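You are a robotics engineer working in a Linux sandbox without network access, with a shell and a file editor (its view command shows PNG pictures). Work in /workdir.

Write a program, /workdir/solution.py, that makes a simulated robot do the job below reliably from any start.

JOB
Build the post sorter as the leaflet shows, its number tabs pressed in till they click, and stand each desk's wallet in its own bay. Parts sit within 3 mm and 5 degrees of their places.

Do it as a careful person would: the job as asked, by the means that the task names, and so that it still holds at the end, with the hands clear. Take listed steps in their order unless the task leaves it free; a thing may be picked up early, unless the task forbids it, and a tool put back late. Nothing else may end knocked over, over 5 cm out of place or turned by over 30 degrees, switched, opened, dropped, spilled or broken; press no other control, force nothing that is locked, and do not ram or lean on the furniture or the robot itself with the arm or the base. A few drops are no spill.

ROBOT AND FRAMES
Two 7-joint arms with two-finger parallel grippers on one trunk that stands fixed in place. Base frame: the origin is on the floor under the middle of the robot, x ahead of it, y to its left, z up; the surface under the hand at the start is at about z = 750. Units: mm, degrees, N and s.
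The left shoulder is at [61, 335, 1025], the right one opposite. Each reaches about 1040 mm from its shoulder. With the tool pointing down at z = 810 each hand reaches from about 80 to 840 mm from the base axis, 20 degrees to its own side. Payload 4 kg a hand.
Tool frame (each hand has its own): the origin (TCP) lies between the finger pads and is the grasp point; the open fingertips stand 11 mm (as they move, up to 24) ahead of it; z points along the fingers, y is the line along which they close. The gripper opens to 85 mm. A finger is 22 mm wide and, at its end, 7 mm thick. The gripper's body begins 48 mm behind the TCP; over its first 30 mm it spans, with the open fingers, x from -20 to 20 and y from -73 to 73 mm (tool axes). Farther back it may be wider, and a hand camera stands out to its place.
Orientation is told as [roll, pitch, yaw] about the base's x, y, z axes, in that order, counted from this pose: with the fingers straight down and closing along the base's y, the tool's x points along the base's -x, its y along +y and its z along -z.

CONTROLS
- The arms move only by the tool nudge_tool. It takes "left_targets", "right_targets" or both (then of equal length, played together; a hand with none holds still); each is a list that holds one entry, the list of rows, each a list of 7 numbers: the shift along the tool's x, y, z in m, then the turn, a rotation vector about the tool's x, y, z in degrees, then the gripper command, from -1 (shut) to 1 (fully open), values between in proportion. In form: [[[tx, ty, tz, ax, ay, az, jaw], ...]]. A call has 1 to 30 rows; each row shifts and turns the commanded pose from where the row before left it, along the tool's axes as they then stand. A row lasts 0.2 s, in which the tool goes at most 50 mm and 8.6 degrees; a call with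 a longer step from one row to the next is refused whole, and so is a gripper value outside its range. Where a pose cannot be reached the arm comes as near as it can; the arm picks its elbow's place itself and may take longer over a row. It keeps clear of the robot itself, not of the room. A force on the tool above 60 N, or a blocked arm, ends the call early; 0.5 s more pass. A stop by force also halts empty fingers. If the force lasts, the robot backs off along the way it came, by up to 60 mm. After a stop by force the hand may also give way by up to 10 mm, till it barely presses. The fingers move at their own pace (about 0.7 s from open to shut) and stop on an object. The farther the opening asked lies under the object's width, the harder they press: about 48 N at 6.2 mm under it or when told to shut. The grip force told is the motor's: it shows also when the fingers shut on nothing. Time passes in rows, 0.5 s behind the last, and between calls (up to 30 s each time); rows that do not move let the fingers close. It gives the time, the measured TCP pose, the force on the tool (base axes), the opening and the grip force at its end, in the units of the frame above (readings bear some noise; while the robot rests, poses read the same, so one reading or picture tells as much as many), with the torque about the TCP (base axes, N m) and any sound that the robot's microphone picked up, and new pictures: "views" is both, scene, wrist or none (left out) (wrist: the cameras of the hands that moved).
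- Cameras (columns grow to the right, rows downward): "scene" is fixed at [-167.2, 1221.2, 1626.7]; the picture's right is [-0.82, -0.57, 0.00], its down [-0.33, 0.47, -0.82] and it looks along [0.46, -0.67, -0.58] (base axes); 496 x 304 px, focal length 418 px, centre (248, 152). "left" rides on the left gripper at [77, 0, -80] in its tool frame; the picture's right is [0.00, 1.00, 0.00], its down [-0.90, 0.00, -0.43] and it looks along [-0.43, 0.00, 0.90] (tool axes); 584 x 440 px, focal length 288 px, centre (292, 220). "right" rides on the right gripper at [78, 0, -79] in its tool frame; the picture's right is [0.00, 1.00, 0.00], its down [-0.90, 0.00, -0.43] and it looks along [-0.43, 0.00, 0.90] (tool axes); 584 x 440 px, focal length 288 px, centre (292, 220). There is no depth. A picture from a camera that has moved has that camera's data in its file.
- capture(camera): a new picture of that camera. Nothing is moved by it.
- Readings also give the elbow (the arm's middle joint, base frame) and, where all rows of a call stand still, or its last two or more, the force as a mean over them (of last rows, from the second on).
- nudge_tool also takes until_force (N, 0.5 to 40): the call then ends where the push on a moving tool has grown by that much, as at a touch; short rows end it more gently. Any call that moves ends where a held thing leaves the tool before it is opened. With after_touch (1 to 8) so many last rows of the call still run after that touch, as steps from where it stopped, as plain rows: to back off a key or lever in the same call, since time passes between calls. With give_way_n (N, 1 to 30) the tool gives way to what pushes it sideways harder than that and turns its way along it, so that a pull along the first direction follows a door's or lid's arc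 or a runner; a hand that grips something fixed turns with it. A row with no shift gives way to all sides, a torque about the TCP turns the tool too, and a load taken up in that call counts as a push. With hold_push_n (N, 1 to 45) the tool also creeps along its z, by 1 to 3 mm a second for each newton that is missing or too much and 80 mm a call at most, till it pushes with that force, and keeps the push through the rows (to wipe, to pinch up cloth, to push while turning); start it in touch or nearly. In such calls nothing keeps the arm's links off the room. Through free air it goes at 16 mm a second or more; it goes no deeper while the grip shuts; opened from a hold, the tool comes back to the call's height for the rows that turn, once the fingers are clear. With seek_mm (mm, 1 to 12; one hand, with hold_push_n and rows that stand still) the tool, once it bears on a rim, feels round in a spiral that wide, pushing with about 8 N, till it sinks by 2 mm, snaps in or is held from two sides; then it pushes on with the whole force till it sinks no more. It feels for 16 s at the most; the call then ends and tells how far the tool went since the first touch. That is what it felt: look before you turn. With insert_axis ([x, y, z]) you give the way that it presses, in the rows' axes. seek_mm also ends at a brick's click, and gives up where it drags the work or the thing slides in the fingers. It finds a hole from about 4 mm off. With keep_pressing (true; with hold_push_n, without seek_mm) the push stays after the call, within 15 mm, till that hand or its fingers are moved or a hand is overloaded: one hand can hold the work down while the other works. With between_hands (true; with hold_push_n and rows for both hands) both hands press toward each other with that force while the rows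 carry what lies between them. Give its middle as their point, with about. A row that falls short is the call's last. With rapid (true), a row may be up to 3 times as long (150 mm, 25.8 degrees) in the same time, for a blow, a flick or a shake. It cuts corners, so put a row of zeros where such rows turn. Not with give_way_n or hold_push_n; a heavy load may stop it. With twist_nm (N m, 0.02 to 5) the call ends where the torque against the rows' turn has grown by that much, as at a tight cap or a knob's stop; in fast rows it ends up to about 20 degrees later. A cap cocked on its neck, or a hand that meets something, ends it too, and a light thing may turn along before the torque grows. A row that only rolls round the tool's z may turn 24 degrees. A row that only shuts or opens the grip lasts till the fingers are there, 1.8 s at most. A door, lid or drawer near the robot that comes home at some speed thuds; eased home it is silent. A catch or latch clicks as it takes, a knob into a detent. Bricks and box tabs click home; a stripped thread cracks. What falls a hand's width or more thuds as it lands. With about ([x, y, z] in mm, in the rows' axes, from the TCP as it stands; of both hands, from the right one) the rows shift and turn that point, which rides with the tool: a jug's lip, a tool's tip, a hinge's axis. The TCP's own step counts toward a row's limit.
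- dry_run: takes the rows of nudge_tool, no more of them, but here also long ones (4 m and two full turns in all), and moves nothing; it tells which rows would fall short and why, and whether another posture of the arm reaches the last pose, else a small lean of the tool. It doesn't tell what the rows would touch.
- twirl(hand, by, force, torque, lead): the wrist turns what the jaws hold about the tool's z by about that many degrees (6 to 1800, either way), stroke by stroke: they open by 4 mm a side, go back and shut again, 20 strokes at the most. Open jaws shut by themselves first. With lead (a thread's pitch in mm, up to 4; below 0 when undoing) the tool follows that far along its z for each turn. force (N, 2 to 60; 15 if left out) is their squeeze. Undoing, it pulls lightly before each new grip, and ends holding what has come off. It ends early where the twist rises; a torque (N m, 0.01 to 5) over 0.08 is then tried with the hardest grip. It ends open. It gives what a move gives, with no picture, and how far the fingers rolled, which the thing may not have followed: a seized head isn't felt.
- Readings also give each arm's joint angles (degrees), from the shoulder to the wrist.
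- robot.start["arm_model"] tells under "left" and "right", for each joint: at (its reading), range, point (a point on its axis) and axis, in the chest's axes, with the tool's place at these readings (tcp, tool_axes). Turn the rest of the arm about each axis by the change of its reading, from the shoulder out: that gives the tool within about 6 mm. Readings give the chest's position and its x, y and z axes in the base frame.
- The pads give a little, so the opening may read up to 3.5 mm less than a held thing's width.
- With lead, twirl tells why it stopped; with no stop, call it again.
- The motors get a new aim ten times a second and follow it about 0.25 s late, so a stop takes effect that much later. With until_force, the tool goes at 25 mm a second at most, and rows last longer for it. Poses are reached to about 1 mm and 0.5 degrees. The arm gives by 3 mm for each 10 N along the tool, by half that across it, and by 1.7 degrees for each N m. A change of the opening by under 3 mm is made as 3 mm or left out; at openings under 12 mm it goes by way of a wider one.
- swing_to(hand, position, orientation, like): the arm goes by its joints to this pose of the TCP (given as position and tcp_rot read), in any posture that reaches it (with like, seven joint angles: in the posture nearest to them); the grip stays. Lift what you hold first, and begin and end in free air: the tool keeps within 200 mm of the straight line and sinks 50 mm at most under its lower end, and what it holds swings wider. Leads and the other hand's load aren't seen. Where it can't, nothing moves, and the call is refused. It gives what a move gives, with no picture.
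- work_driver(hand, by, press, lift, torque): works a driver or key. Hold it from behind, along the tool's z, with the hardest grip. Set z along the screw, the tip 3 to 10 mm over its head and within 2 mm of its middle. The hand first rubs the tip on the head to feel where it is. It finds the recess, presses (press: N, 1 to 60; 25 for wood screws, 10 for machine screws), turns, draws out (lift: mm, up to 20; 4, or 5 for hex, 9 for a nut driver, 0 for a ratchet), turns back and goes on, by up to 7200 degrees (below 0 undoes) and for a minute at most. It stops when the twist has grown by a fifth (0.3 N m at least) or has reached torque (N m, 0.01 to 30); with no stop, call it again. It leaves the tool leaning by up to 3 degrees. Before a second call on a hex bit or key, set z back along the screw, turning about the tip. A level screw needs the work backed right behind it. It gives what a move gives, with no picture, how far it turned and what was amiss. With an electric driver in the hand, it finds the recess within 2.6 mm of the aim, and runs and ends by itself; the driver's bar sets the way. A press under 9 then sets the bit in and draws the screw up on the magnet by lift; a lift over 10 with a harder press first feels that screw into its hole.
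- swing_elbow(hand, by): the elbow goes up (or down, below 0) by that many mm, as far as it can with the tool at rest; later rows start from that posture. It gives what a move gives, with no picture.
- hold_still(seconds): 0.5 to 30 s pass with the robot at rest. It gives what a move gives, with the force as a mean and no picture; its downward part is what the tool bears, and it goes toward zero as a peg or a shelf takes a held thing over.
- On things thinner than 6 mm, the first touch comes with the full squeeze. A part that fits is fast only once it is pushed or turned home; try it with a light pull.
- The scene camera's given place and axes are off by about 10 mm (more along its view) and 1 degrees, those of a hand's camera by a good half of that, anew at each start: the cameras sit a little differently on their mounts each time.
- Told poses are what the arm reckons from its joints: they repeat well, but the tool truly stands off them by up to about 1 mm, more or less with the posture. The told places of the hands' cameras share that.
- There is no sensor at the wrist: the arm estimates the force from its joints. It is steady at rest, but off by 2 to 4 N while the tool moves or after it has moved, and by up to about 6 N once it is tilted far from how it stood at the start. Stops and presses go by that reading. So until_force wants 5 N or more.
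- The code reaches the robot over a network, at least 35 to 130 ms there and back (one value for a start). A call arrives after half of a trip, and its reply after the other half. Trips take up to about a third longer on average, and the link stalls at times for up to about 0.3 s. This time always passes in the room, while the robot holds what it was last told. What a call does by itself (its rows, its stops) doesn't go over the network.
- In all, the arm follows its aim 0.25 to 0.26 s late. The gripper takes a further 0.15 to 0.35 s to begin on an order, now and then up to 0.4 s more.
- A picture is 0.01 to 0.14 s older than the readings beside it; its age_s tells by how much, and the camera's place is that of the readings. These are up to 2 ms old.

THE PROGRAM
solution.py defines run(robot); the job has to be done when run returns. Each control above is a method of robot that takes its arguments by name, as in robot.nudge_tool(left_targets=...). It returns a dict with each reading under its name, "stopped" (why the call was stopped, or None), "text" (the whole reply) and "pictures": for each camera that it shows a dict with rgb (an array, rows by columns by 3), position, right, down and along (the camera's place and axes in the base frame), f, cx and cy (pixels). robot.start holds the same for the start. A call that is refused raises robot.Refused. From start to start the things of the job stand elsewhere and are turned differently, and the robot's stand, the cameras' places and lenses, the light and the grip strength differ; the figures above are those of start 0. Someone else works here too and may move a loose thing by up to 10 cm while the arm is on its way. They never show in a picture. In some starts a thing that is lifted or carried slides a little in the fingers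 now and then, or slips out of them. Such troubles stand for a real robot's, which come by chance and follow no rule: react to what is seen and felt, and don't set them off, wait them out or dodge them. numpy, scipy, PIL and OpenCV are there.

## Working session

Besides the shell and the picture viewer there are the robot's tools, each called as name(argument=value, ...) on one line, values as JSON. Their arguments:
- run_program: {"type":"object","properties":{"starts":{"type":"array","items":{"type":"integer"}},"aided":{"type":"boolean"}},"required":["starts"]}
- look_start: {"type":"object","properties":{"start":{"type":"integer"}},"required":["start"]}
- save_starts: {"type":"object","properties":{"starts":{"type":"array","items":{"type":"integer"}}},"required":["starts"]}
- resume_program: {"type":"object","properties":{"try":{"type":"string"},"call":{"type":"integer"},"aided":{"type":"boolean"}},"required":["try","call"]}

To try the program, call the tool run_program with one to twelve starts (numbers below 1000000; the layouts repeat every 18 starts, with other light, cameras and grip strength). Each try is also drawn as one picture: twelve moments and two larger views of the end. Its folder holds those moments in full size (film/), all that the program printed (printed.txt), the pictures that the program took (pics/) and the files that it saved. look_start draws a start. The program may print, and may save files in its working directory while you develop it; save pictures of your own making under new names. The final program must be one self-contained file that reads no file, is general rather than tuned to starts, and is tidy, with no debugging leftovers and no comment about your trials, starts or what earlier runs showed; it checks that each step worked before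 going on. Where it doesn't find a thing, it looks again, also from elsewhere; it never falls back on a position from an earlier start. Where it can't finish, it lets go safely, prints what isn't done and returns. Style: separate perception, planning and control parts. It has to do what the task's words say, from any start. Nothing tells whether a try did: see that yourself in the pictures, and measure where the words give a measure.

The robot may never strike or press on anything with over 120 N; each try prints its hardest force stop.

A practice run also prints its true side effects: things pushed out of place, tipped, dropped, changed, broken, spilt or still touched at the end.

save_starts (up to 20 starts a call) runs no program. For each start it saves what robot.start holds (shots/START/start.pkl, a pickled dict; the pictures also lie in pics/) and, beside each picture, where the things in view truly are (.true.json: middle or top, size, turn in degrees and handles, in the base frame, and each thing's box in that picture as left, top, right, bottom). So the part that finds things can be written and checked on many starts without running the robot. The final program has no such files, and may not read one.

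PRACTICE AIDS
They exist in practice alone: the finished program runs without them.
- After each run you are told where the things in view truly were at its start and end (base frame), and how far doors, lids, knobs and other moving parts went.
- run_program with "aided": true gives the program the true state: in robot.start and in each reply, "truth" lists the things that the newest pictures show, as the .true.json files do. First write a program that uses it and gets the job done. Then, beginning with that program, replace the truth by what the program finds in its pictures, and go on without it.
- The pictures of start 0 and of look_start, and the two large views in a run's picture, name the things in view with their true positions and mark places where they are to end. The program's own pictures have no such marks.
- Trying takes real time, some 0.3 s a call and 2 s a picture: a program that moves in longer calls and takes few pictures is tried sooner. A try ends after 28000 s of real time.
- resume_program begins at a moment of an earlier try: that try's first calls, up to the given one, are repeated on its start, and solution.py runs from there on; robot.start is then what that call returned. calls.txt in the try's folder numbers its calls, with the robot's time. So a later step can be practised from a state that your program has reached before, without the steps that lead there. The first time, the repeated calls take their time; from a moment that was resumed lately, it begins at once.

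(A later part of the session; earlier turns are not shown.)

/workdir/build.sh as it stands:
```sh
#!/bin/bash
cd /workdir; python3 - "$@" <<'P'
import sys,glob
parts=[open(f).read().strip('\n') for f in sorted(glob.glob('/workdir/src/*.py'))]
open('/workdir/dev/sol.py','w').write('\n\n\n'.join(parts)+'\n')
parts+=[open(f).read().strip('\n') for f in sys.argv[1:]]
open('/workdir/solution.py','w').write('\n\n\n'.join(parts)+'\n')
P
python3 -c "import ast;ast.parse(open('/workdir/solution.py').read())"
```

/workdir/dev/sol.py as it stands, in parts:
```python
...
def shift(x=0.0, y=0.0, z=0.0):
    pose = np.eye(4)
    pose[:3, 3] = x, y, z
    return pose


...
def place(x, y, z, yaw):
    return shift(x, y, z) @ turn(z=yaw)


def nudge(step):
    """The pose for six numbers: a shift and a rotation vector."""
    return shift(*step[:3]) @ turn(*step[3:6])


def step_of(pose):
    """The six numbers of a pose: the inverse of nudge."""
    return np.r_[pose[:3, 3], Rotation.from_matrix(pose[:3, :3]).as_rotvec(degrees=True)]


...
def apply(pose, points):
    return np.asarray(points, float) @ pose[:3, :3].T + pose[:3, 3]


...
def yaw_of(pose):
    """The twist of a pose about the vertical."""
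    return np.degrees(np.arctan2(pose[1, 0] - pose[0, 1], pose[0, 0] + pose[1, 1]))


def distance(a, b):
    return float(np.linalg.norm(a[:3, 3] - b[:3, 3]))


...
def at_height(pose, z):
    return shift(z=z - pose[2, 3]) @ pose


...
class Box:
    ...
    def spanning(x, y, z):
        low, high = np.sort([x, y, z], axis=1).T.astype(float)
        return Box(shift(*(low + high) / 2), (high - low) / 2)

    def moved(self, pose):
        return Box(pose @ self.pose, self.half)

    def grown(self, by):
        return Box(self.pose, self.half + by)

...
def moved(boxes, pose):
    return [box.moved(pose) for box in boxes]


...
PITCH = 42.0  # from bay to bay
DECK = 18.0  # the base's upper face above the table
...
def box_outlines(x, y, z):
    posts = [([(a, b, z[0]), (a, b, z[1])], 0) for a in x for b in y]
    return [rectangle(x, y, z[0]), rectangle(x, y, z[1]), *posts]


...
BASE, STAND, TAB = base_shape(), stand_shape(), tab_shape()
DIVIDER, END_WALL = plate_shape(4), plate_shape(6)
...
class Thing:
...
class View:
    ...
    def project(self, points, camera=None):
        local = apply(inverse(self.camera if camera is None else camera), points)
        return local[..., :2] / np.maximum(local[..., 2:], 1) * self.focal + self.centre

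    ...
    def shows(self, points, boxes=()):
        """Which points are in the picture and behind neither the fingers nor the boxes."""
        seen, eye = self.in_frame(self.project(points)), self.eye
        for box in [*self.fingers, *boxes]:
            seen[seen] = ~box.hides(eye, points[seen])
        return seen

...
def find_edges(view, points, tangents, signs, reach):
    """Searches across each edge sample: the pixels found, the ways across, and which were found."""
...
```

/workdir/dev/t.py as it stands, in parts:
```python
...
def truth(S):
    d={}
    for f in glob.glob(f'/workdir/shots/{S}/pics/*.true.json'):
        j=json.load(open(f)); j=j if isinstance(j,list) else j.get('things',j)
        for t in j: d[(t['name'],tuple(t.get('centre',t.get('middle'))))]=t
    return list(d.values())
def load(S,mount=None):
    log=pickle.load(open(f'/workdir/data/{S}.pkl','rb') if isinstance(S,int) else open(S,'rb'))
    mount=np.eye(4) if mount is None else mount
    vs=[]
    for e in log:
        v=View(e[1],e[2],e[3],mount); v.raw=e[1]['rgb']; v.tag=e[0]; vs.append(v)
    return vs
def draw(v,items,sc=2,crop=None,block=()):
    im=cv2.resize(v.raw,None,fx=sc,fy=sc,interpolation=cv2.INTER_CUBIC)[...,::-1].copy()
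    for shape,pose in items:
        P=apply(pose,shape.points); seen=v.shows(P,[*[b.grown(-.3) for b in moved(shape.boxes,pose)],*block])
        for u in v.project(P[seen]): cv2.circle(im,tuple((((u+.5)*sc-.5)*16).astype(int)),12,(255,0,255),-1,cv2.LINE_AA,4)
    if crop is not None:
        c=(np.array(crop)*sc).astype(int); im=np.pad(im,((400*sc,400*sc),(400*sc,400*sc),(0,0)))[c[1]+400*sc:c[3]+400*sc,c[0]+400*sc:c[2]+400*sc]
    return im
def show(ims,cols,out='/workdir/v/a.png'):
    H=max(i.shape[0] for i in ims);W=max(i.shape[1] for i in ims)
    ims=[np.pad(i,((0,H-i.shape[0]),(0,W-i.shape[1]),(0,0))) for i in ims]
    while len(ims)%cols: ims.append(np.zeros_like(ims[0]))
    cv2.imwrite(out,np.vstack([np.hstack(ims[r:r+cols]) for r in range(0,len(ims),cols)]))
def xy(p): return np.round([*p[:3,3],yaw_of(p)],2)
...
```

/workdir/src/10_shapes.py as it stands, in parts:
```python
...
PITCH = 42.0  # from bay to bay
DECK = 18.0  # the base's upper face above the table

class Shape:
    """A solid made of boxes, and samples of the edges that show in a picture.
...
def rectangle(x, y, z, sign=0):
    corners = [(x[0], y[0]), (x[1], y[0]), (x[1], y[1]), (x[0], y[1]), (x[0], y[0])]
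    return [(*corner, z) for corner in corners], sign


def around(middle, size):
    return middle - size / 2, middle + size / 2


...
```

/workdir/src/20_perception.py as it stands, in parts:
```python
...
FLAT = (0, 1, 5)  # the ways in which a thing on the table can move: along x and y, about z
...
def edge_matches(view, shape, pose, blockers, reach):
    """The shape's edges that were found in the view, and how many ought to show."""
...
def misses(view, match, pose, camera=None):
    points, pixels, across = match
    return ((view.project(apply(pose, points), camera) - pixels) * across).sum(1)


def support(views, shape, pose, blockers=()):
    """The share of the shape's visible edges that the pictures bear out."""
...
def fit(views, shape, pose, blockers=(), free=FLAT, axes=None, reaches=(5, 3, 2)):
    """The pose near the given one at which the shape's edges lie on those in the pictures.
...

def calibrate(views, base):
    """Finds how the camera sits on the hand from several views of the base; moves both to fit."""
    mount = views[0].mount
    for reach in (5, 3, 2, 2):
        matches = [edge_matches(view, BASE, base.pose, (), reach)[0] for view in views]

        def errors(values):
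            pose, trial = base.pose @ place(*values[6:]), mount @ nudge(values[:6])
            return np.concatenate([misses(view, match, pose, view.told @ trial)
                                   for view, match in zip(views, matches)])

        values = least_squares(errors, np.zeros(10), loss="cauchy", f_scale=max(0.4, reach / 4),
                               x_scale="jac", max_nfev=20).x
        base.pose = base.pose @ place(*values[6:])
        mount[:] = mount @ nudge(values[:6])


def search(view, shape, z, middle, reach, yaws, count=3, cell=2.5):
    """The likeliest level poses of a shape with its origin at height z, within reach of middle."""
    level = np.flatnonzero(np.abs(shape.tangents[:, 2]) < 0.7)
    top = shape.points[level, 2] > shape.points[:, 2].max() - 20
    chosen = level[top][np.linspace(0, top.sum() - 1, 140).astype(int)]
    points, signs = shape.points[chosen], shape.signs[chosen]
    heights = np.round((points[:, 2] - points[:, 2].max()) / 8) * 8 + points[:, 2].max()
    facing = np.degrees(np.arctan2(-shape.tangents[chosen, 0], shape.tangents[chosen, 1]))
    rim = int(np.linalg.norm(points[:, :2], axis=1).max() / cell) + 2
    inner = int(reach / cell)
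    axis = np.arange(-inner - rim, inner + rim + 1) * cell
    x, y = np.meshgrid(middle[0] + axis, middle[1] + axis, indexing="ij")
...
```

```bash
cd /workdir; python3 - <<'E'
import re
s=open('src/20_perception.py').read()
a=s.index('def calibrate('); b=s.index('def search(')
s=s[:a]+'''def calibrate(views, base):
    """Finds how the camera sits on the hand from several views of the base; moves both to fit."""
    mount = views[0].mount
    poses = [locate([view], BASE, base.pose, 30, 4, free=(0, 1, 2, 5))[0] for view in views]
    for _ in range(3):
        matches = [edge_matches(view, BASE, pose, (), 2)[0] for view, pose in zip(views, poses)]

        def errors(values):
            pose, trial = base.pose @ place(*values[6:]), mount @ nudge(values[:6])
            return np.concatenate([misses(view, match, pose, view.told @ trial)
                                   for view, match in zip(views, matches)])

        values = least_squares(errors, np.zeros(10), loss="soft_l1", f_scale=0.5, x_scale="jac").x
        base.pose = base.pose @ place(*values[6:])
        mount[:] = mount @ nudge(values[:6])
        poses = [fit([view], BASE, base.pose, reaches=(2,)) for view in views]
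    return max(distance(pose, base.pose) for pose in poses)


def locate(views, shape, guess, reach, turning, blockers=(), free=FLAT):
    """The best pose of a level shape within reach and turning of a guess, and its support."""
    yaws = yaw_of(guess) + np.arange(-turning, turning + 0.1, 2.0)
    poses = [fit(views, shape, pose, blockers, free)
             for pose in search(views[0], shape, guess[2, 3], guess[:2, 3], reach, yaws)]
    return max(((pose, support(views, shape, pose, blockers)) for pose in poses), key=lambda pair: pair[1])


'''+s[b:]
open('src/20_perception.py','w').write(s)
E
./build.sh; cat > dev/t2.py <<'E'
from t import *
out={}
for S in range(18):
    vs=load(S); tr=[t for t in truth(S) if 'base' in t['name']][0]
    t0=time.time(); v=vs[1]
    p,sp=locate([v],BASE,place(520,330,750,0),250,180,free=(0,1,2,5)); b=Thing('b',BASE,at_height(p,750))
    cal=[v]+vs[6:13]
    worst=calibrate(cal,b)
    d=np.array([xy(fit([w],BASE,b.pose))-xy(b.pose) for w in cal])
    print(S,xy(b.pose)-[*tr['centre'][:2],750,tr['yaw']],step_of(v.mount),round(worst,2),np.hypot(d[:,0],d[:,1]),np.abs(d[:,3]).max().round(2),round(time.time()-t0,1))
    out[S]=(v.mount,b.pose)
pickle.dump(out,open('/workdir/data/cal.pkl','wb'))
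E
cd dev; python3 t2.py
```

```text
0 [-0.92 -0.76  1.78 -0.21] [ -0.84  -0.3  -13.62   0.38  -0.67   0.  ] 0.29 [0.24 0.17 0.28 0.08 0.28 0.12 0.08 0.13] 0.05 1.9
1 [-1.    0.42 -8.91  1.79] [ -8.39 -12.19  18.74  -0.12   0.52  -1.68] 1.17 [1.24 0.92 0.01 0.28 0.2  0.13 0.41 0.28] 0.16 2.0
2 [ 0.43 -0.08  1.73 -0.42] [ 2.34 -2.27 -5.04 -0.38 -0.11  0.17] 0.33 [0.11 0.12 0.34 0.14 0.08 0.03 0.06 0.18] 0.06 1.7
3 [ 0.04 -0.31  1.31 -0.55] [ 0.09  2.21 -4.93 -0.37 -1.21  0.54] 0.25 [0.15 0.15 0.23 0.19 0.26 0.06 0.06 0.18] 0.05 1.9
4 [0.02 1.23 1.23 0.08] [ 1.35  0.03  4.1  -0.17  0.09 -0.27] 0.22 [0.2  0.06 0.13 0.12 0.22 0.14 0.1  0.06] 0.02 1.7
5 [-0.52 -0.04  1.27  0.31] [-0.49 -5.77 -0.47  0.17  0.19 -0.51] 0.19 [0.17 0.06 0.17 0.12 0.11 0.19 0.03 0.09] 0.05 1.7
6 [-1.09  0.17  0.58 -0.12] [ 0.81  9.52  3.48  0.3   0.33 -0.13] 0.27 [0.13 0.21 0.13 0.26 0.1  0.05 0.08 0.17] 0.08 1.8
7 [-0.7  -0.05  1.09 -0.44] [ 3.3  -1.06 -1.31  0.59 -0.28  0.39] 0.28 [0.18 0.17 0.23 0.19 0.18 0.28 0.29 0.17] 0.03 1.7
8 [ 0.87 -0.3   1.31 -0.17] [-4.93  1.81 -2.84 -0.34 -0.25 -0.39] 0.38 [0.38 0.19 0.19 0.02 0.12 0.1  0.09 0.09] 0.03 1.7
9 [ 1.37 -0.44  1.81  1.25] [-6.54 -1.31 -0.84  0.04  0.27 -1.29] 0.44 [0.22 0.45 0.17 0.08 0.16 0.23 0.06 0.36] 0.07 1.7
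10 [-0.08  0.38  1.06  0.11] [-0.91 -0.6  -3.45  0.07  0.94 -0.13] 0.46 [0.45 0.18 0.09 0.46 0.23 0.04 0.26 0.25] 0.06 1.7
11 [ 1.14 -0.59  0.47  0.46] [-8.04  1.66  5.22 -0.52 -0.35  0.09] 0.33 [0.16 0.22 0.15 0.24 0.24 0.24 0.25 0.35] 0.05 1.8
12 [0.39 0.32 1.35 0.33] [-2.16  0.21  7.06  0.09  0.81  0.09] 0.35 [0.29 0.11 0.2  0.23 0.35 0.16 0.1  0.02] 0.04 1.8
13 [-0.64 -0.24  0.8   0.01] [-3.38 -1.92  1.78  0.47  0.63  0.02] 0.42 [0.09 0.24 0.1  0.18 0.06 0.04 0.48 0.23] 0.06 1.8
14 [ 0.63  0.25  0.95 -0.83] [ -6.49  -1.83 -15.62  -0.29  -0.34   0.51] 0.2 [0.15 0.15 0.12 0.11 0.19 0.09 0.09 0.07] 0.05 1.9
15 [-0.45  0.49  1.75  0.47] [ 3.6   2.45 -6.82  0.08  0.01 -0.35] 0.3 [0.18 0.13 0.28 0.12 0.02 0.3  0.09 0.24] 0.03 1.8
16 [-0.94  0.43  3.38  1.08] [ 1.32 -1.35  1.42  0.38  0.26 -1.53] 0.45 [0.11 0.32 0.1  0.04 0.45 0.06 0.13 0.16] 0.06 1.9
17 [-0.17  0.52  1.57  0.66] [ 0.03 -4.31 -7.19  0.63  0.45  0.26] 0.27 [0.19 0.27 0.25 0.14 0.17 0.13 0.18 0.26] 0.05 1.9
```

```bash
cd /workdir; cat > dev/t2.py <<'E'
from t import *
out={}
for S in range(18):
    vs=load(S); tr=[t for t in truth(S) if 'base' in t['name']][0]
    t0=time.time(); v=vs[1]
    p,sp=locate([v],BASE,place(520,330,750,0),250,180,free=(0,1,2,5)); b=Thing('b',BASE,at_height(p,750))
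    cal=[v]+vs[6:13]
    worst=calibrate(cal,b); m1=step_of(v.mount); p1=xy(b.pose)
    more=[w for w in vs if w not in cal and w.shows(apply(b.pose,BASE.points)).mean()>0.4 and support([w],BASE,fit([w],BASE,b.pose))>0.8]
    worst=calibrate(cal+more,b)
    d=np.array([xy(fit([w],BASE,b.pose))-xy(b.pose) for w in cal+more])
    print(S,xy(b.pose)-[*tr['centre'][:2],750,tr['yaw']],step_of(v.mount),xy(b.pose)-p1,round(worst,2),[vs.index(w) for w in more],np.hypot(d[:,0],d[:,1]).round(1),np.abs(d[:,3]).max().round(2))
    out[S]=(v.mount,b.pose)
pickle.dump(out,open('/workdir/data/cal.pkl','wb'))
E
cd dev; python3 t2.py
```

```text
0 [-0.87 -0.81  2.2  -0.03] [ -1.09  -0.26 -13.73   0.37  -0.61  -0.16] [ 0.05 -0.05  0.42  0.18] 0.49 [0, 2, 3, 5, 13, 14] [0.3 0.1 0.4 0.1 0.3 0.2 0.2 0.2 0.5 0.4 0.3 0.2 0.2 0.5] 0.07
1 [-0.8   0.59  1.64  0.38] [-6.07 -6.76  9.41  0.11 -0.16 -0.37] [ 0.2   0.17 10.55 -1.41] 0.88 [3, 18] [0.2 0.5 0.  0.5 0.3 0.2 0.4 0.2 0.9 0.9] 0.12
2 [ 0.37 -0.08  1.3  -0.31] [ 2.15 -2.29 -4.88 -0.35 -0.06  0.06] [-0.06  0.   -0.43  0.11] 0.49 [0, 2, 3, 5, 13, 14] [0.3 0.1 0.3 0.2 0.1 0.1 0.2 0.2 0.4 0.5 0.2 0.3 0.4 0.2] 0.07
3 [ 0.1  -0.33  1.42 -0.14] [-0.36  2.1  -4.84 -0.4  -1.05  0.16] [ 0.06 -0.02  0.11  0.41] 0.59 [0, 2, 5, 13] [0.2 0.1 0.3 0.1 0.3 0.1 0.2 0.2 0.2 0.5 0.2 0.7] 0.05
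4 [0.05 1.23 1.04 0.03] [ 1.41 -0.06  4.31 -0.18  0.07 -0.22] [ 0.03  0.   -0.19 -0.05] 0.47 [0, 2, 13, 14] [0.2 0.1 0.1 0.1 0.3 0.2 0.1 0.1 0.6 0.3 0.4 0.3] 0.03
5 [-0.51 -0.06  1.27  0.32] [-0.25 -5.65 -0.44  0.2   0.14 -0.54] [ 0.01 -0.02  0.    0.01] 0.45 [0, 2, 5, 13, 14] [0.4 0.1 0.3 0.1 0.1 0.1 0.  0.1 0.2 0.2 0.2 0.1 0.2] 0.04
6 [-1.06  0.12  1.66  0.17] [ 1.17  9.86  2.78  0.29  0.32 -0.44] [ 0.03 -0.05  1.08  0.29] 0.69 [0, 2, 3, 5, 13, 14] [0.2 0.3 0.3 0.2 0.2 0.  0.5 0.3 0.6 0.6 0.2 0.3 0.3 0.7] 0.09
7 [-0.67 -0.07  1.02 -0.21] [ 3.21 -1.07 -1.19  0.59 -0.23  0.17] [ 0.03 -0.02 -0.07  0.23] 0.43 [0, 2, 5, 13, 14] [0.1 0.2 0.3 0.2 0.1 0.3 0.3 0.2 0.3 0.4 0.1 0.4 0.4] 0.06
8 [ 0.83 -0.3   1.04 -0.41] [-4.99  1.74 -2.84 -0.34 -0.29 -0.15] [-0.04  0.   -0.27 -0.24] 0.55 [0, 2, 3, 5, 13, 14] [0.2 0.2 0.2 0.1 0.1 0.1 0.2 0.1 0.5 0.2 0.4 0.3 0.4 0.4] 0.07
9 [ 1.3  -0.36  1.72  0.03] [-5.05 -1.32 -0.98  0.06 -0.22 -0.14] [-0.07  0.08 -0.09 -1.22] 1.21 [0, 2, 3, 5, 13, 14] [0.6 0.5 0.3 0.1 0.2 0.2 0.4 0.3 1.2 0.6 0.1 0.6 0.6 0.4] 0.08
10 [-0.04  0.43  0.71 -0.23] [-1.26 -0.52 -2.96  0.12  0.94  0.23] [ 0.04  0.05 -0.35 -0.34] 0.66 [0, 2, 5, 13, 14] [0.1 0.2 0.1 0.7 0.1 0.1 0.4 0.2 0.1 0.4 0.2 0.2 0.3] 0.06
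11 [ 1.17 -0.63 -0.88  0.47] [-7.7   1.27  6.01 -0.5  -0.41  0.07] [ 0.03 -0.04 -1.35  0.01] 1.06 [0, 2, 3, 5, 13] [0.5 0.3 0.3 0.2 0.1 0.1 0.4 0.5 0.9 0.8 0.5 0.9 1.1] 0.06
12 [0.45 0.31 1.06 0.44] [-2.33  0.09  7.31  0.09  0.86 -0.01] [ 0.06 -0.01 -0.29  0.11] 0.42 [0, 2, 3, 5, 13, 18] [0.4 0.1 0.3 0.3 0.3 0.2 0.1 0.1 0.3 0.2 0.4 0.2 0.4 0.3] 0.1
13 [-0.64 -0.22  0.99 -0.02] [-3.26 -2.06  1.62  0.43  0.61  0.04] [ 0.    0.02  0.19 -0.03] 0.57 [0, 2, 5, 13] [0.3 0.2 0.1 0.2 0.1 0.1 0.5 0.2 0.3 0.4 0.2 0.6] 0.06
14 [ 0.63  0.25  1.3  -0.33] [ -7.53  -1.87 -15.97  -0.33  -0.07   0.08] [0.   0.   0.35 0.5 ] 0.35 [0, 2, 3, 13, 14] [0.3 0.1 0.1 0.1 0.2 0.2 0.2 0.1 0.2 0.2 0.1 0.3 0.3] 0.09
15 [-0.45  0.51  1.53  0.34] [ 3.17  2.43 -6.6   0.09  0.06 -0.19] [ 0.    0.02 -0.22 -0.13] 0.37 [0, 2, 3, 5, 13] [0.4 0.2 0.3 0.1 0.1 0.2 0.2 0.3 0.2 0.2 0.2 0.1 0.2] 0.03
16 [-0.92  0.38  3.18  0.25] [ 2.32 -1.18  1.87  0.43 -0.08 -0.78] [ 0.02 -0.05 -0.2  -0.83] 1.2 [0, 2, 5, 13, 14] [0.4 0.3 0.1 0.  0.5 0.  0.6 0.3 1.2 1.1 0.4 0.6 0.7] 0.09
17 [-0.18  0.55  1.29  0.33] [ 0.25 -4.03 -6.9   0.7   0.36  0.58] [-0.01  0.03 -0.28 -0.33] 0.51 [0, 2, 5, 13, 14] [0.5 0.2 0.2 0.1 0.2 0.2 0.1 0.4 0.4 0.1 0.1 0.2 0.2] 0.04
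```

```bash
cd /workdir; sed -i 's/^DECK = 18.0 /DECK = 19.5 /' src/10_shapes.py; ./build.sh; cd dev; python3 t2.py >/dev/null; cat >> t.py <<'E'
def cal(S):
    m,b=pickle.load(open('/workdir/data/cal.pkl','rb'))[S]; return load(S,m.copy()),b
def geofit(views,make,par,pose,names,free=(0,1,5),block=(),reaches=(5,3,2,2)):
    """make(par)->(Shape) with same sample count for small changes"""
    par=dict(par)
    for r in reaches:
        sh=make(par); obs=[]
        for v in views:
            P=apply(pose,sh.points); seen=v.shows(P,[*[b.grown(-.3) for b in moved(sh.boxes,pose)],*block]); idx=np.flatnonzero(seen)
            if len(idx)==0: continue
            px,ac,f=find_edges(v,P[idx],sh.tangents[idx]@pose[:3,:3].T,sh.signs[idx],r); obs.append((v,idx[f],px[f],ac[f]))
        J=[]
        for n in names:
            for eps in (1e-3,-1e-3):
                q=make({**par,n:par[n]+eps}).points
                if q.shape==sh.points.shape: break
            J.append((q-sh.points)/eps)
        J=np.array(J).reshape(len(names),*sh.points.shape)
        def ps(x):
            st=np.zeros(6); st[list(free)]=x[len(names):]; return shift(*pose[:3,3])@nudge(st)@shift(*-pose[:3,3])@pose
        def res(x):
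            P=apply(ps(x),sh.points+np.tensordot(x[:len(names)],J,1))
            return np.concatenate([((v.project(P[i])-px)*ac).sum(1) for v,i,px,ac in obs]+[0.02*x])
        x=least_squares(res,np.zeros(len(names)+len(free)),loss='cauchy',f_scale=max(.4,r/4)).x
        pose=ps(x)
        for n,d in zip(names,x): par[n]+=d
    return par,pose
E
cat > t3.py <<'E'
from t import *
def stand(p):
    x,y=around(0,p['L']),around(0,p['W'])
    holes=[rectangle(around(a*p['px'],p['hl']),around(b*p['py'],p['hw']),0,1) for a in(-1,0,1) for b in(-1,1)]
    return Shape([Box.spanning(x,y,(-12,0))],[rectangle(x,y,0),*holes])
ims=[]
for S in (0,4,8,12,15):
    vs,b=cal(S)
    par=dict(L=200,W=84,px=66,py=24,hl=26,hw=12)
    p,sp=locate([vs[2]],stand(par),place(350,0,764,90),200,30,free=(0,1,2,5))
    par,p=geofit(vs[1:6],stand,par,p,list(par),free=(0,1,2,5),reaches=(8,5,3,2,2))
    print(S,round(sp,2),xy(p),{k:round(float(v),1) for k,v in par.items()})
    if S in(8,12): ims.append(draw(vs[4],[(stand(par),p)],2,(0,0,440,280)))
    if S==12: ims+=[draw(vs[k],[(BASE,b)],2,(70,0,510,280)) for k in(11,9)]
show(ims,2)
E
python3 t3.py
```

```text
0 1.0 [329.48 -26.64 764.03  85.93] {'L': 199.6, 'W': 83.7, 'px': 65.8, 'py': 24.0, 'hl': 25.4, 'hw': 11.4}
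4 1.0 [508.82  50.55 762.69  96.34] {'L': 199.8, 'W': 83.8, 'px': 65.9, 'py': 24.0, 'hl': 25.4, 'hw': 11.5}
8 1.0 [363.06 -57.11 762.26  88.97] {'L': 200.2, 'W': 83.8, 'px': 66.0, 'py': 24.0, 'hl': 25.8, 'hw': 11.8}
12 0.94 [395.02 -22.1  762.28  83.02] {'L': 199.9, 'W': 83.7, 'px': 66.0, 'py': 24.0, 'hl': 25.7, 'hw': 11.8}
15 0.99 [361.65 -62.42 763.07  94.24] {'L': 199.8, 'W': 84.0, 'px': 66.0, 'py': 23.9, 'hl': 25.2, 'hw': 11.0}
```

View /workdir/v/a.png

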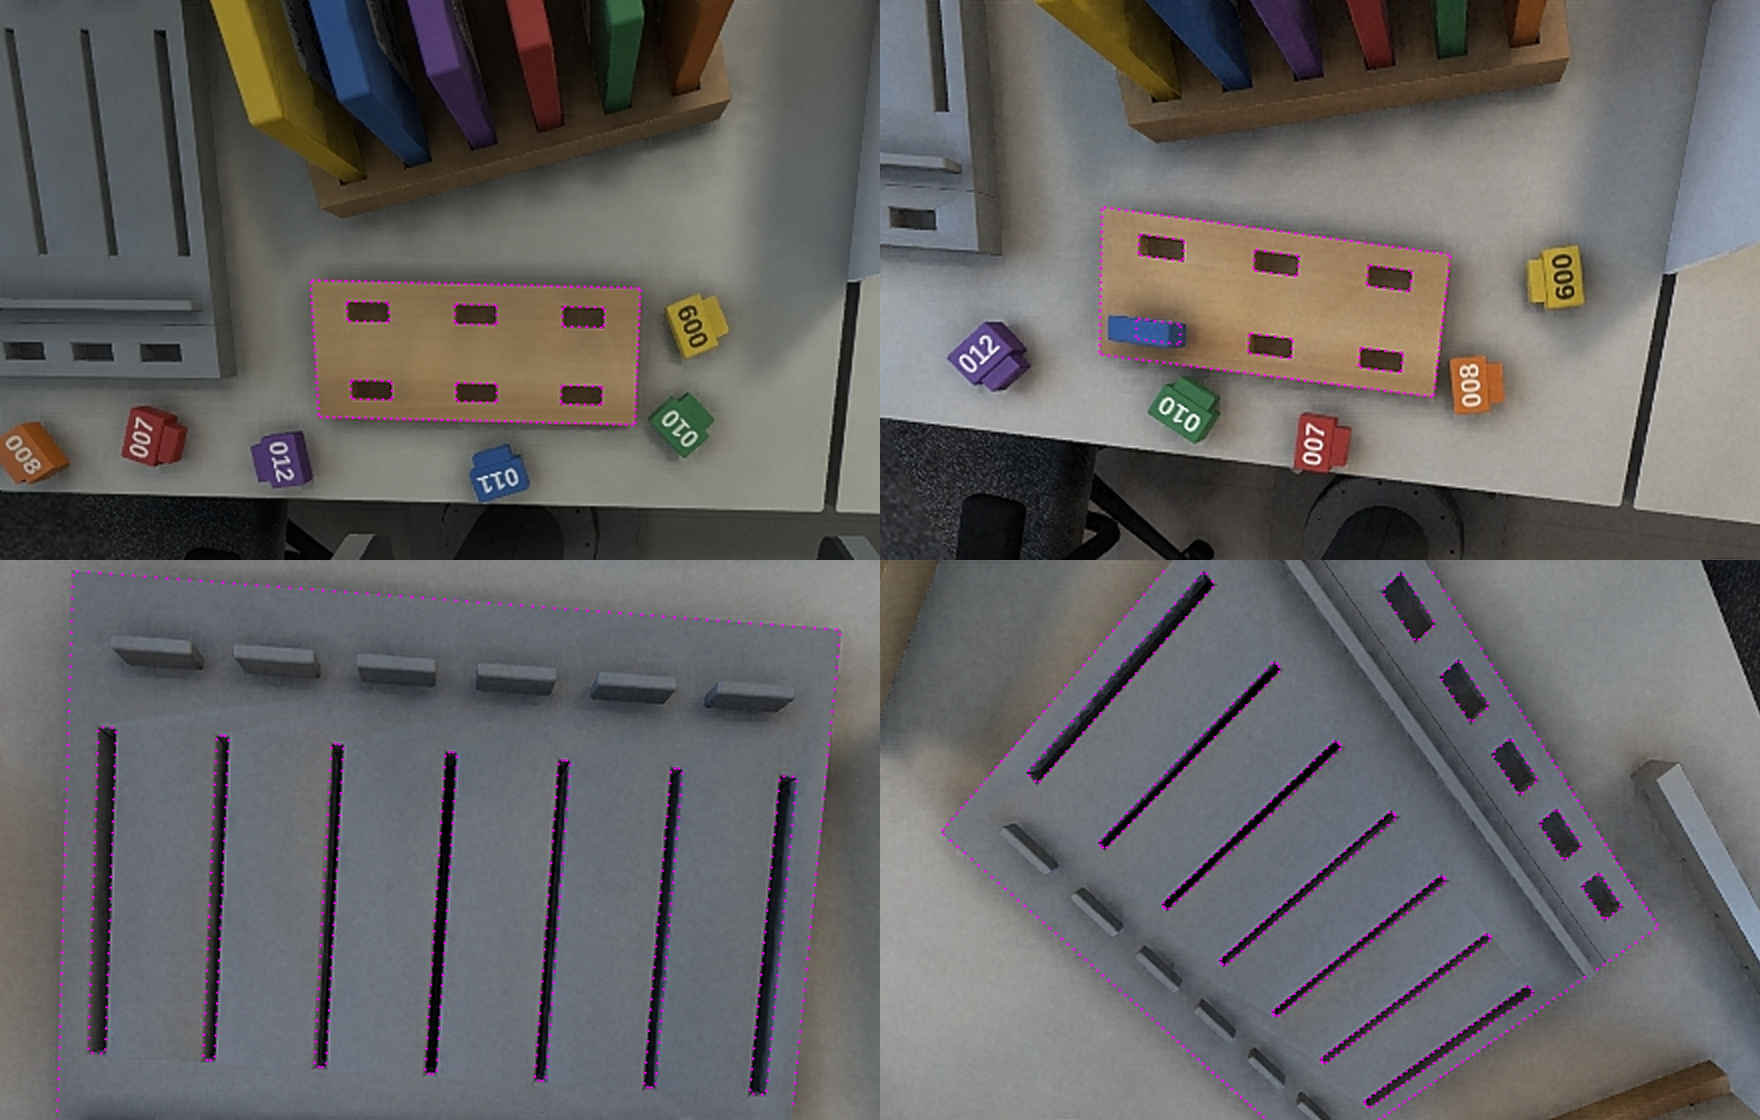

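```bash
cd /workdir/dev; cat > t4.py <<'E'
from t import *
def base(p):
    x, y = around(0, p['L']), (p['f'],p['r'])
    boxes = [Box.spanning(x, y, (0, DECK)), Box.spanning(around(0,p['ll']), around(p['ly'],p['lw']), (0, p['lz']))]
    o = [rectangle(x, y, DECK),rectangle(around(0,p['ll']), around(p['ly'],p['lw']),p['lz'])]
    for k in range(-3, 4): o.append(rectangle(around(k * PITCH, p['we'] if abs(k) == 3 else p['w']), (p['y0'], p['y1']), DECK, 1))
    for k in np.arange(6) - 2.5:
        o.append(rectangle(around(k * PITCH, p['sl']), around(-108, p['sw']), DECK, 1))
        boxes.append(Box.spanning(around(k * PITCH, p['rl']), around(p['ry'],p['rw']), (0, p['rz'])))
        o.append(rectangle(around(k * PITCH, p['rl']), around(p['ry'],p['rw']), p['rz']))
    return Shape(boxes,o)
def plates(p):
    bo=[];o=[]
    for k in range(7):
        x=around((k-3)*p['pitch'],p['te'] if k in(1,4) else p['t'])
        profile = [(p['a'], p['az']), (p['b'], 0), (p['c'], 0), (p['c'], -p['n']), (p['d'], -p['n']), (p['d'], 0), (96.5, 0)]
        o+= [([(side, y, z) for y, z in profile], 0) for side in x]
        o+= [([(x[0], y, z), (x[1], y, z)], 0) for y, z in (profile[k] for k in (0, 2, 5, 6))]
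        bo+=moved((END_WALL if k in(1,4) else DIVIDER).boxes,shift((k-3)*33))
    return Shape(bo,o)
def wal(p):
    bo=[];o=[]
    for k in range(6):
        x=around((k-2.5)*p['pitch'],p['t']);y=around(0,p['L']); o.append(rectangle(x,y,0)); bo.append(Box.spanning(x,y,(-114,0)))
    return Shape(bo,o)
def rack(p):
    x=around(p['x'],p['L']);y=around(p['y'],p['W']); return Shape([Box.spanning(x,y,(0,p['h']))],box_outlines(x,y,(0,p['h'])))
R=lambda par:{k:round(float(v),1) for k,v in par.items()}
ims=[]
for S in (0,4,8,12,15):
    vs,b=cal(S); T=truth(S)
    par=dict(L=280,f=-123,r=123,ll=280,ly=-80.5,lw=5,lz=32,we=6.4,w=4.4,y0=-51,y1=69,sl=24.4,sw=10.5,rl=26,ry=94,rw=4,rz=32)
    par,p=geofit(vs[6:13],base,par,b,list(par)); print(S,'base',xy(p)-xy(b),R(par))
    pl=[t for t in T if t['size'][1]==193]; c=np.mean([t['centre'] for t in pl],0)
    par=dict(pitch=33,te=6,t=4,a=-96.5,az=-43,b=-39.5,c=76.7,d=90.7,n=8)
    p,sp=locate([vs[0]],plates(par),place(520,650,863,0),300,180,free=(0,1,2,5))
    par,p=geofit([vs[k] for k in(0,1,13,14,15,18)],plates,par,p,list(par),free=(0,1,2,5)); print(S,'plates',round(sp,2),xy(p)-[*c,pl[0]['yaw']],R(par))
    PP=p;PS=plates(par)
    par=dict(x=0,y=-12,L=230,W=145,h=18); q=at_height(p,750)
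    par,q=geofit([vs[k] for k in(0,1,13,16,17,18)],rack,par,q,list(par),free=(),block=[x.grown(1) for x in moved(PS.boxes,PP)],reaches=(12,8,5,3,2)); print('  rack',R(par))
    if S in(8,12): ims.append(draw(vs[13],[(PS,PP),(rack(par),q)],2,(70,0,510,280)))
    pl=[t for t in T if 'wallet' in t['name']]; c=np.mean([t['centre'] for t in pl],0)
    par=dict(pitch=38,t=14,L=162)
    p,sp=locate([vs[2]],wal(par),place(560,0,868,-90),300,90,free=(0,1,2,5))
    par,p=geofit(vs[1:4],wal,par,p,list(par),free=(0,1,2,5)); print(S,'wallets',round(sp,2),xy(p)-[*c,pl[0]['yaw']],R(par))
    PP=p;PS=wal(par)
    par=dict(x=0,y=0,L=230,W=185,h=25); q=at_height(p,750)
    par,q=geofit(vs[1:10],rack,par,q,list(par),free=(),block=[x.grown(1) for x in moved(PS.boxes,PP)],reaches=(12,8,5,3,2)); print('  rack',R(par))
    if S in(8,12): ims.append(draw(vs[2],[(PS,PP),(rack(par),q)],2,(70,0,510,280)))
show(ims,2)
E
python3 t4.py
```

```text
0 base [0.12 0.04 0.   0.01] {'L': 280.2, 'f': -123.2, 'r': 122.8, 'll': 273.5, 'ly': -80.0, 'lw': 5.3, 'lz': 31.4, 'we': 6.3, 'w': 4.1, 'y0': -51.1, 'y1': 68.7, 'sl': 24.3, 'sw': 10.5, 'rl': 27.1, 'ry': 93.5, 'rw': 4.3, 'rz': 31.3}
0 plates 0.86 [-7.67  1.87 54.37 -0.07] {'pitch': 33.0, 'te': 5.9, 't': 4.1, 'a': -95.5, 'az': -50.5, 'b': -33.7, 'c': 79.1, 'd': 94.7, 'n': 7.9}
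  rack {'x': 7.1, 'y': -12.1, 'L': 216.4, 'W': 153.2, 'h': 18.0}
0 wallets 1.0 [-0.78 -0.25 57.49 -0.23] {'pitch': 37.9, 't': 13.7, 'L': 160.8}
  rack {'x': 0.4, 'y': 0.1, 'L': 235.0, 'W': 183.8, 'h': 29.4}
4 base [-0.02  0.13  0.    0.  ] {'L': 280.3, 'f': -123.2, 'r': 122.9, 'll': 281.7, 'ly': -80.0, 'lw': 5.6, 'lz': 31.5, 'we': 6.4, 'w': 4.3, 'y0': -51.0, 'y1': 68.7, 'sl': 24.5, 'sw': 10.3, 'rl': 27.1, 'ry': 93.4, 'rw': 4.3, 'rz': 31.6}
4 plates 0.63 [-32.25   1.17  54.     0.44] {'pitch': 32.9, 'te': 5.9, 't': 4.1, 'a': -95.5, 'az': -44.8, 'b': -37.0, 'c': 76.9, 'd': 89.7, 'n': 0.1}
  rack {'x': 5.5, 'y': -13.8, 'L': 220.5, 'W': 138.0, 'h': 20.3}
4 wallets 0.54 [-104.77  128.94   57.27    3.56] {'pitch': 37.9, 't': 13.9, 'L': 160.0}
  rack {'x': -3.9, 'y': 2.8, 'L': 224.6, 'W': 171.2, 'h': 14.0}
8 base [-0.08  0.    0.    0.01] {'L': 280.6, 'f': -123.1, 'r': 123.4, 'll': 282.2, 'ly': -79.9, 'lw': 5.3, 'lz': 31.7, 'we': 6.4, 'w': 4.3, 'y0': -50.9, 'y1': 69.1, 'sl': 24.5, 'sw': 10.7, 'rl': 27.0, 'ry': 93.8, 'rw': 4.2, 'rz': 31.3}
8 plates 0.68 [ 19.6   -1.25  53.59 179.48] {'pitch': 33.1, 'te': 4.0, 't': 4.3, 'a': -93.3, 'az': -42.3, 'b': -45.4, 'c': 75.9, 'd': 91.1, 'n': 14.1}
  rack {'x': 0.8, 'y': -13.8, 'L': 199.4, 'W': 148.9, 'h': 5.4}
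8 wallets 1.0 [ 0.29 -0.46 56.56  0.  ] {'pitch': 38.0, 't': 13.3, 'L': 161.0}
  rack {'x': 0.3, 'y': 0.2, 'L': 236.0, 'W': 184.0, 'h': 29.9}
12 base [-0.03  0.01  0.    0.  ] {'L': 280.2, 'f': -123.2, 'r': 123.1, 'll': 278.8, 'ly': -79.7, 'lw': 5.2, 'lz': 32.1, 'we': 6.5, 'w': 4.3, 'y0': -51.1, 'y1': 69.0, 'sl': 24.6, 'sw': 10.7, 'rl': 27.1, 'ry': 93.3, 'rw': 4.2, 'rz': 32.0}
12 plates 0.72 [-24.42   8.68  53.67   0.22] {'pitch': 33.0, 'te': 5.8, 't': 3.9, 'a': -97.3, 'az': -49.6, 'b': -41.2, 'c': 74.3, 'd': 88.2, 'n': 6.6}
  rack {'x': 1.6, 'y': -5.7, 'L': 226.7, 'W': 147.1, 'h': 17.0}
12 wallets 0.98 [ 0.29 -0.22 56.22 -0.36] {'pitch': 38.0, 't': 13.5, 'L': 161.0}
  rack {'x': 0.1, 'y': 0.0, 'L': 236.0, 'W': 183.8, 'h': 30.1}
15 base [0.03 0.04 0.   0.01] {'L': 280.2, 'f': -123.1, 'r': 123.1, 'll': 277.7, 'ly': -79.8, 'lw': 5.6, 'lz': 31.9, 'we': 6.1, 'w': 4.0, 'y0': -50.8, 'y1': 68.8, 'sl': 24.1, 'sw': 10.2, 'rl': 27.0, 'ry': 93.8, 'rw': 4.4, 'rz': 31.1}
15 plates 0.86 [-5.72  3.05 53.91 -0.27] {'pitch': 33.0, 'te': 6.1, 't': 4.4, 'a': -93.1, 'az': -47.6, 'b': -34.8, 'c': 75.9, 'd': 92.8, 'n': 7.9}
  rack {'x': 4.3, 'y': -16.7, 'L': 223.1, 'W': 146.0, 'h': 23.0}
15 wallets 0.99 [-0.36  0.48 57.08 -0.43] {'pitch': 37.9, 't': 13.8, 'L': 160.7}
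  rack {'x': 0.5, 'y': 0.2, 'L': 235.6, 'W': 184.0, 'h': 29.0}
```

View /workdir/v/a.png

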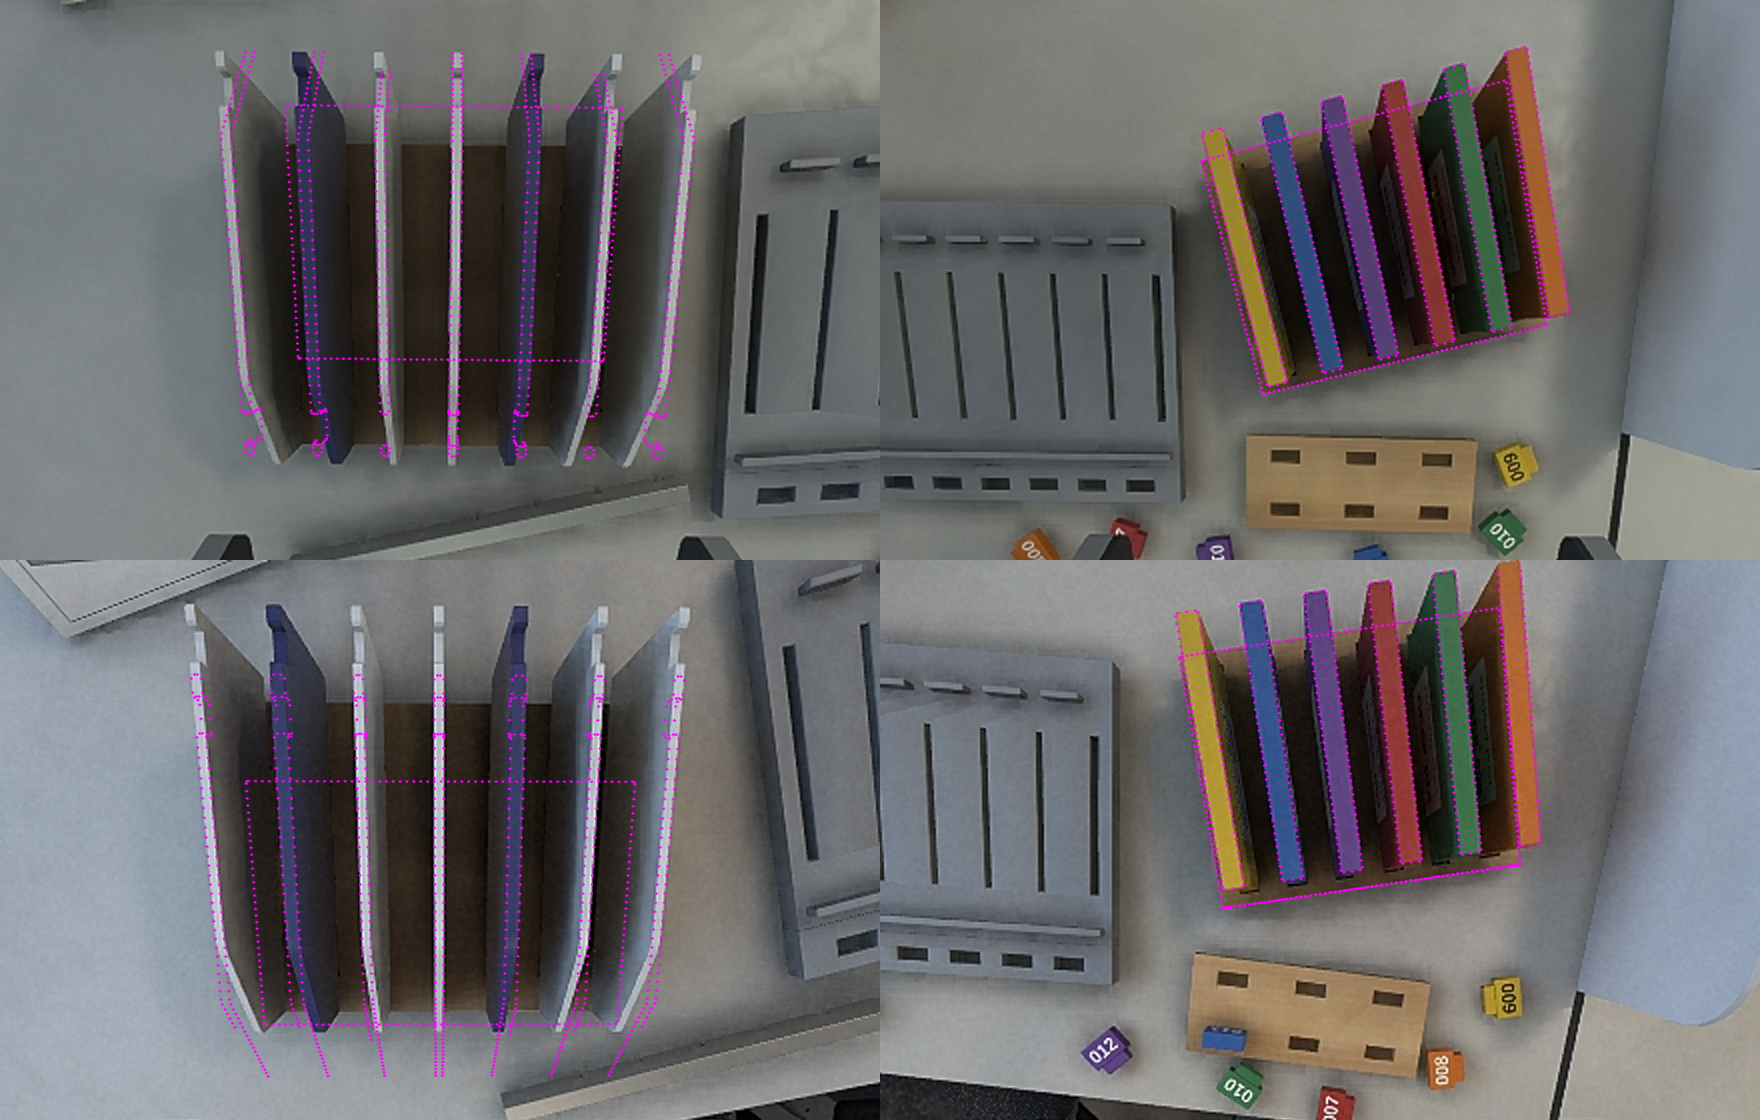

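```bash
cd /workdir/dev; python3 - <<'E'
s=open('t4.py').read()
s=s[:s.index("ims=[]")]+'''ims=[]
for S in (0,4,8,12,15,13,6):
    vs,b=cal(S); T=truth(S)
    pl=[t for t in T if t['size'][1]==193]; c=np.mean([t['centre'] for t in pl],0)
    par=dict(pitch=33,te=6,t=4,a=-96.5,az=-43,b=-39.5,c=76.7,d=90.7,n=8)
    p=place(c[0],c[1],863,pl[0]['yaw'])
    par,p=geofit([vs[k] for k in(0,1,13,14,15,18)],plates,par,p,list(par),free=(0,1,2,5),reaches=(4,3,2,2)); print(S,'plates',xy(p)-[*c,pl[0]['yaw']],R(par))
    PP=p;PS=plates(par)
    par=dict(x=0,y=-12,L=228,W=150,h=20); q=at_height(p,750)
    par,q=geofit([vs[k] for k in(0,1,13,14,15,16,17,18)],rack,par,q,list(par),free=(),block=[x.grown(1) for x in moved(PS.boxes,PP)],reaches=(12,8,5,3,2)); print('  rack',R(par))
    if S in(8,12): ims+=[draw(vs[k],[(PS,PP),(rack(par),q)],2,(70,0,510,280)) for k in(13,14,18)]
show(ims,2)
'''
open('t5.py','w').write(s)
E
python3 t5.py
```

```text
0 plates [-0.87 -0.49 54.38 -0.05] {'pitch': 33.0, 'te': 5.9, 't': 4.1, 'a': -96.4, 'az': -45.2, 'b': -40.9, 'c': 76.2, 'd': 89.4, 'n': 7.9}
  rack {'x': 2.5, 'y': -16.2, 'L': 201.7, 'W': 154.8, 'h': 25.6}
4 plates [-1.46  0.34 53.93  0.43] {'pitch': 32.9, 'te': 5.9, 't': 4.2, 'a': -97.9, 'az': -46.8, 'b': -40.4, 'c': 76.9, 'd': 90.7, 'n': 8.1}
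  rack {'x': 7.5, 'y': -16.1, 'L': 215.0, 'W': 159.4, 'h': 17.0}
8 plates [ 0.41  0.28 53.58 -0.5 ] {'pitch': 33.1, 'te': 5.9, 't': 4.0, 'a': -104.1, 'az': -51.7, 'b': -41.2, 'c': 76.1, 'd': 90.5, 'n': 8.0}
  rack {'x': -1.7, 'y': -17.0, 'L': 198.6, 'W': 150.5, 'h': 31.2}
12 plates [-0.4   0.54 53.64  0.22] {'pitch': 33.0, 'te': 5.8, 't': 3.9, 'a': -92.7, 'az': -42.5, 'b': -40.5, 'c': 76.3, 'd': 90.4, 'n': 7.9}
  rack {'x': 0.7, 'y': -14.7, 'L': 228.9, 'W': 161.7, 'h': 17.7}
15 plates [-0.2   0.21 53.92 -0.26] {'pitch': 33.0, 'te': 6.0, 't': 4.3, 'a': -95.7, 'az': -44.7, 'b': -41.0, 'c': 76.0, 'd': 89.2, 'n': 7.9}
  rack {'x': -4.9, 'y': -13.8, 'L': 200.1, 'W': 152.0, 'h': 24.5}
13 plates [-0.5  -0.72 53.34 -0.12] {'pitch': 33.0, 'te': 6.0, 't': 4.0, 'a': -101.4, 'az': -48.8, 'b': -41.2, 'c': 76.2, 'd': 90.5, 'n': 8.1}
  rack {'x': -7.3, 'y': -16.0, 'L': 214.8, 'W': 160.7, 'h': 17.3}
6 plates [-1.21 -0.72 53.91 -0.54] {'pitch': 33.0, 'te': 6.3, 't': 4.5, 'a': -97.2, 'az': -46.2, 'b': -40.7, 'c': 76.2, 'd': 90.4, 'n': 7.8}
  rack {'x': 6.2, 'y': -14.7, 'L': 218.2, 'W': 153.1, 'h': 23.3}
```

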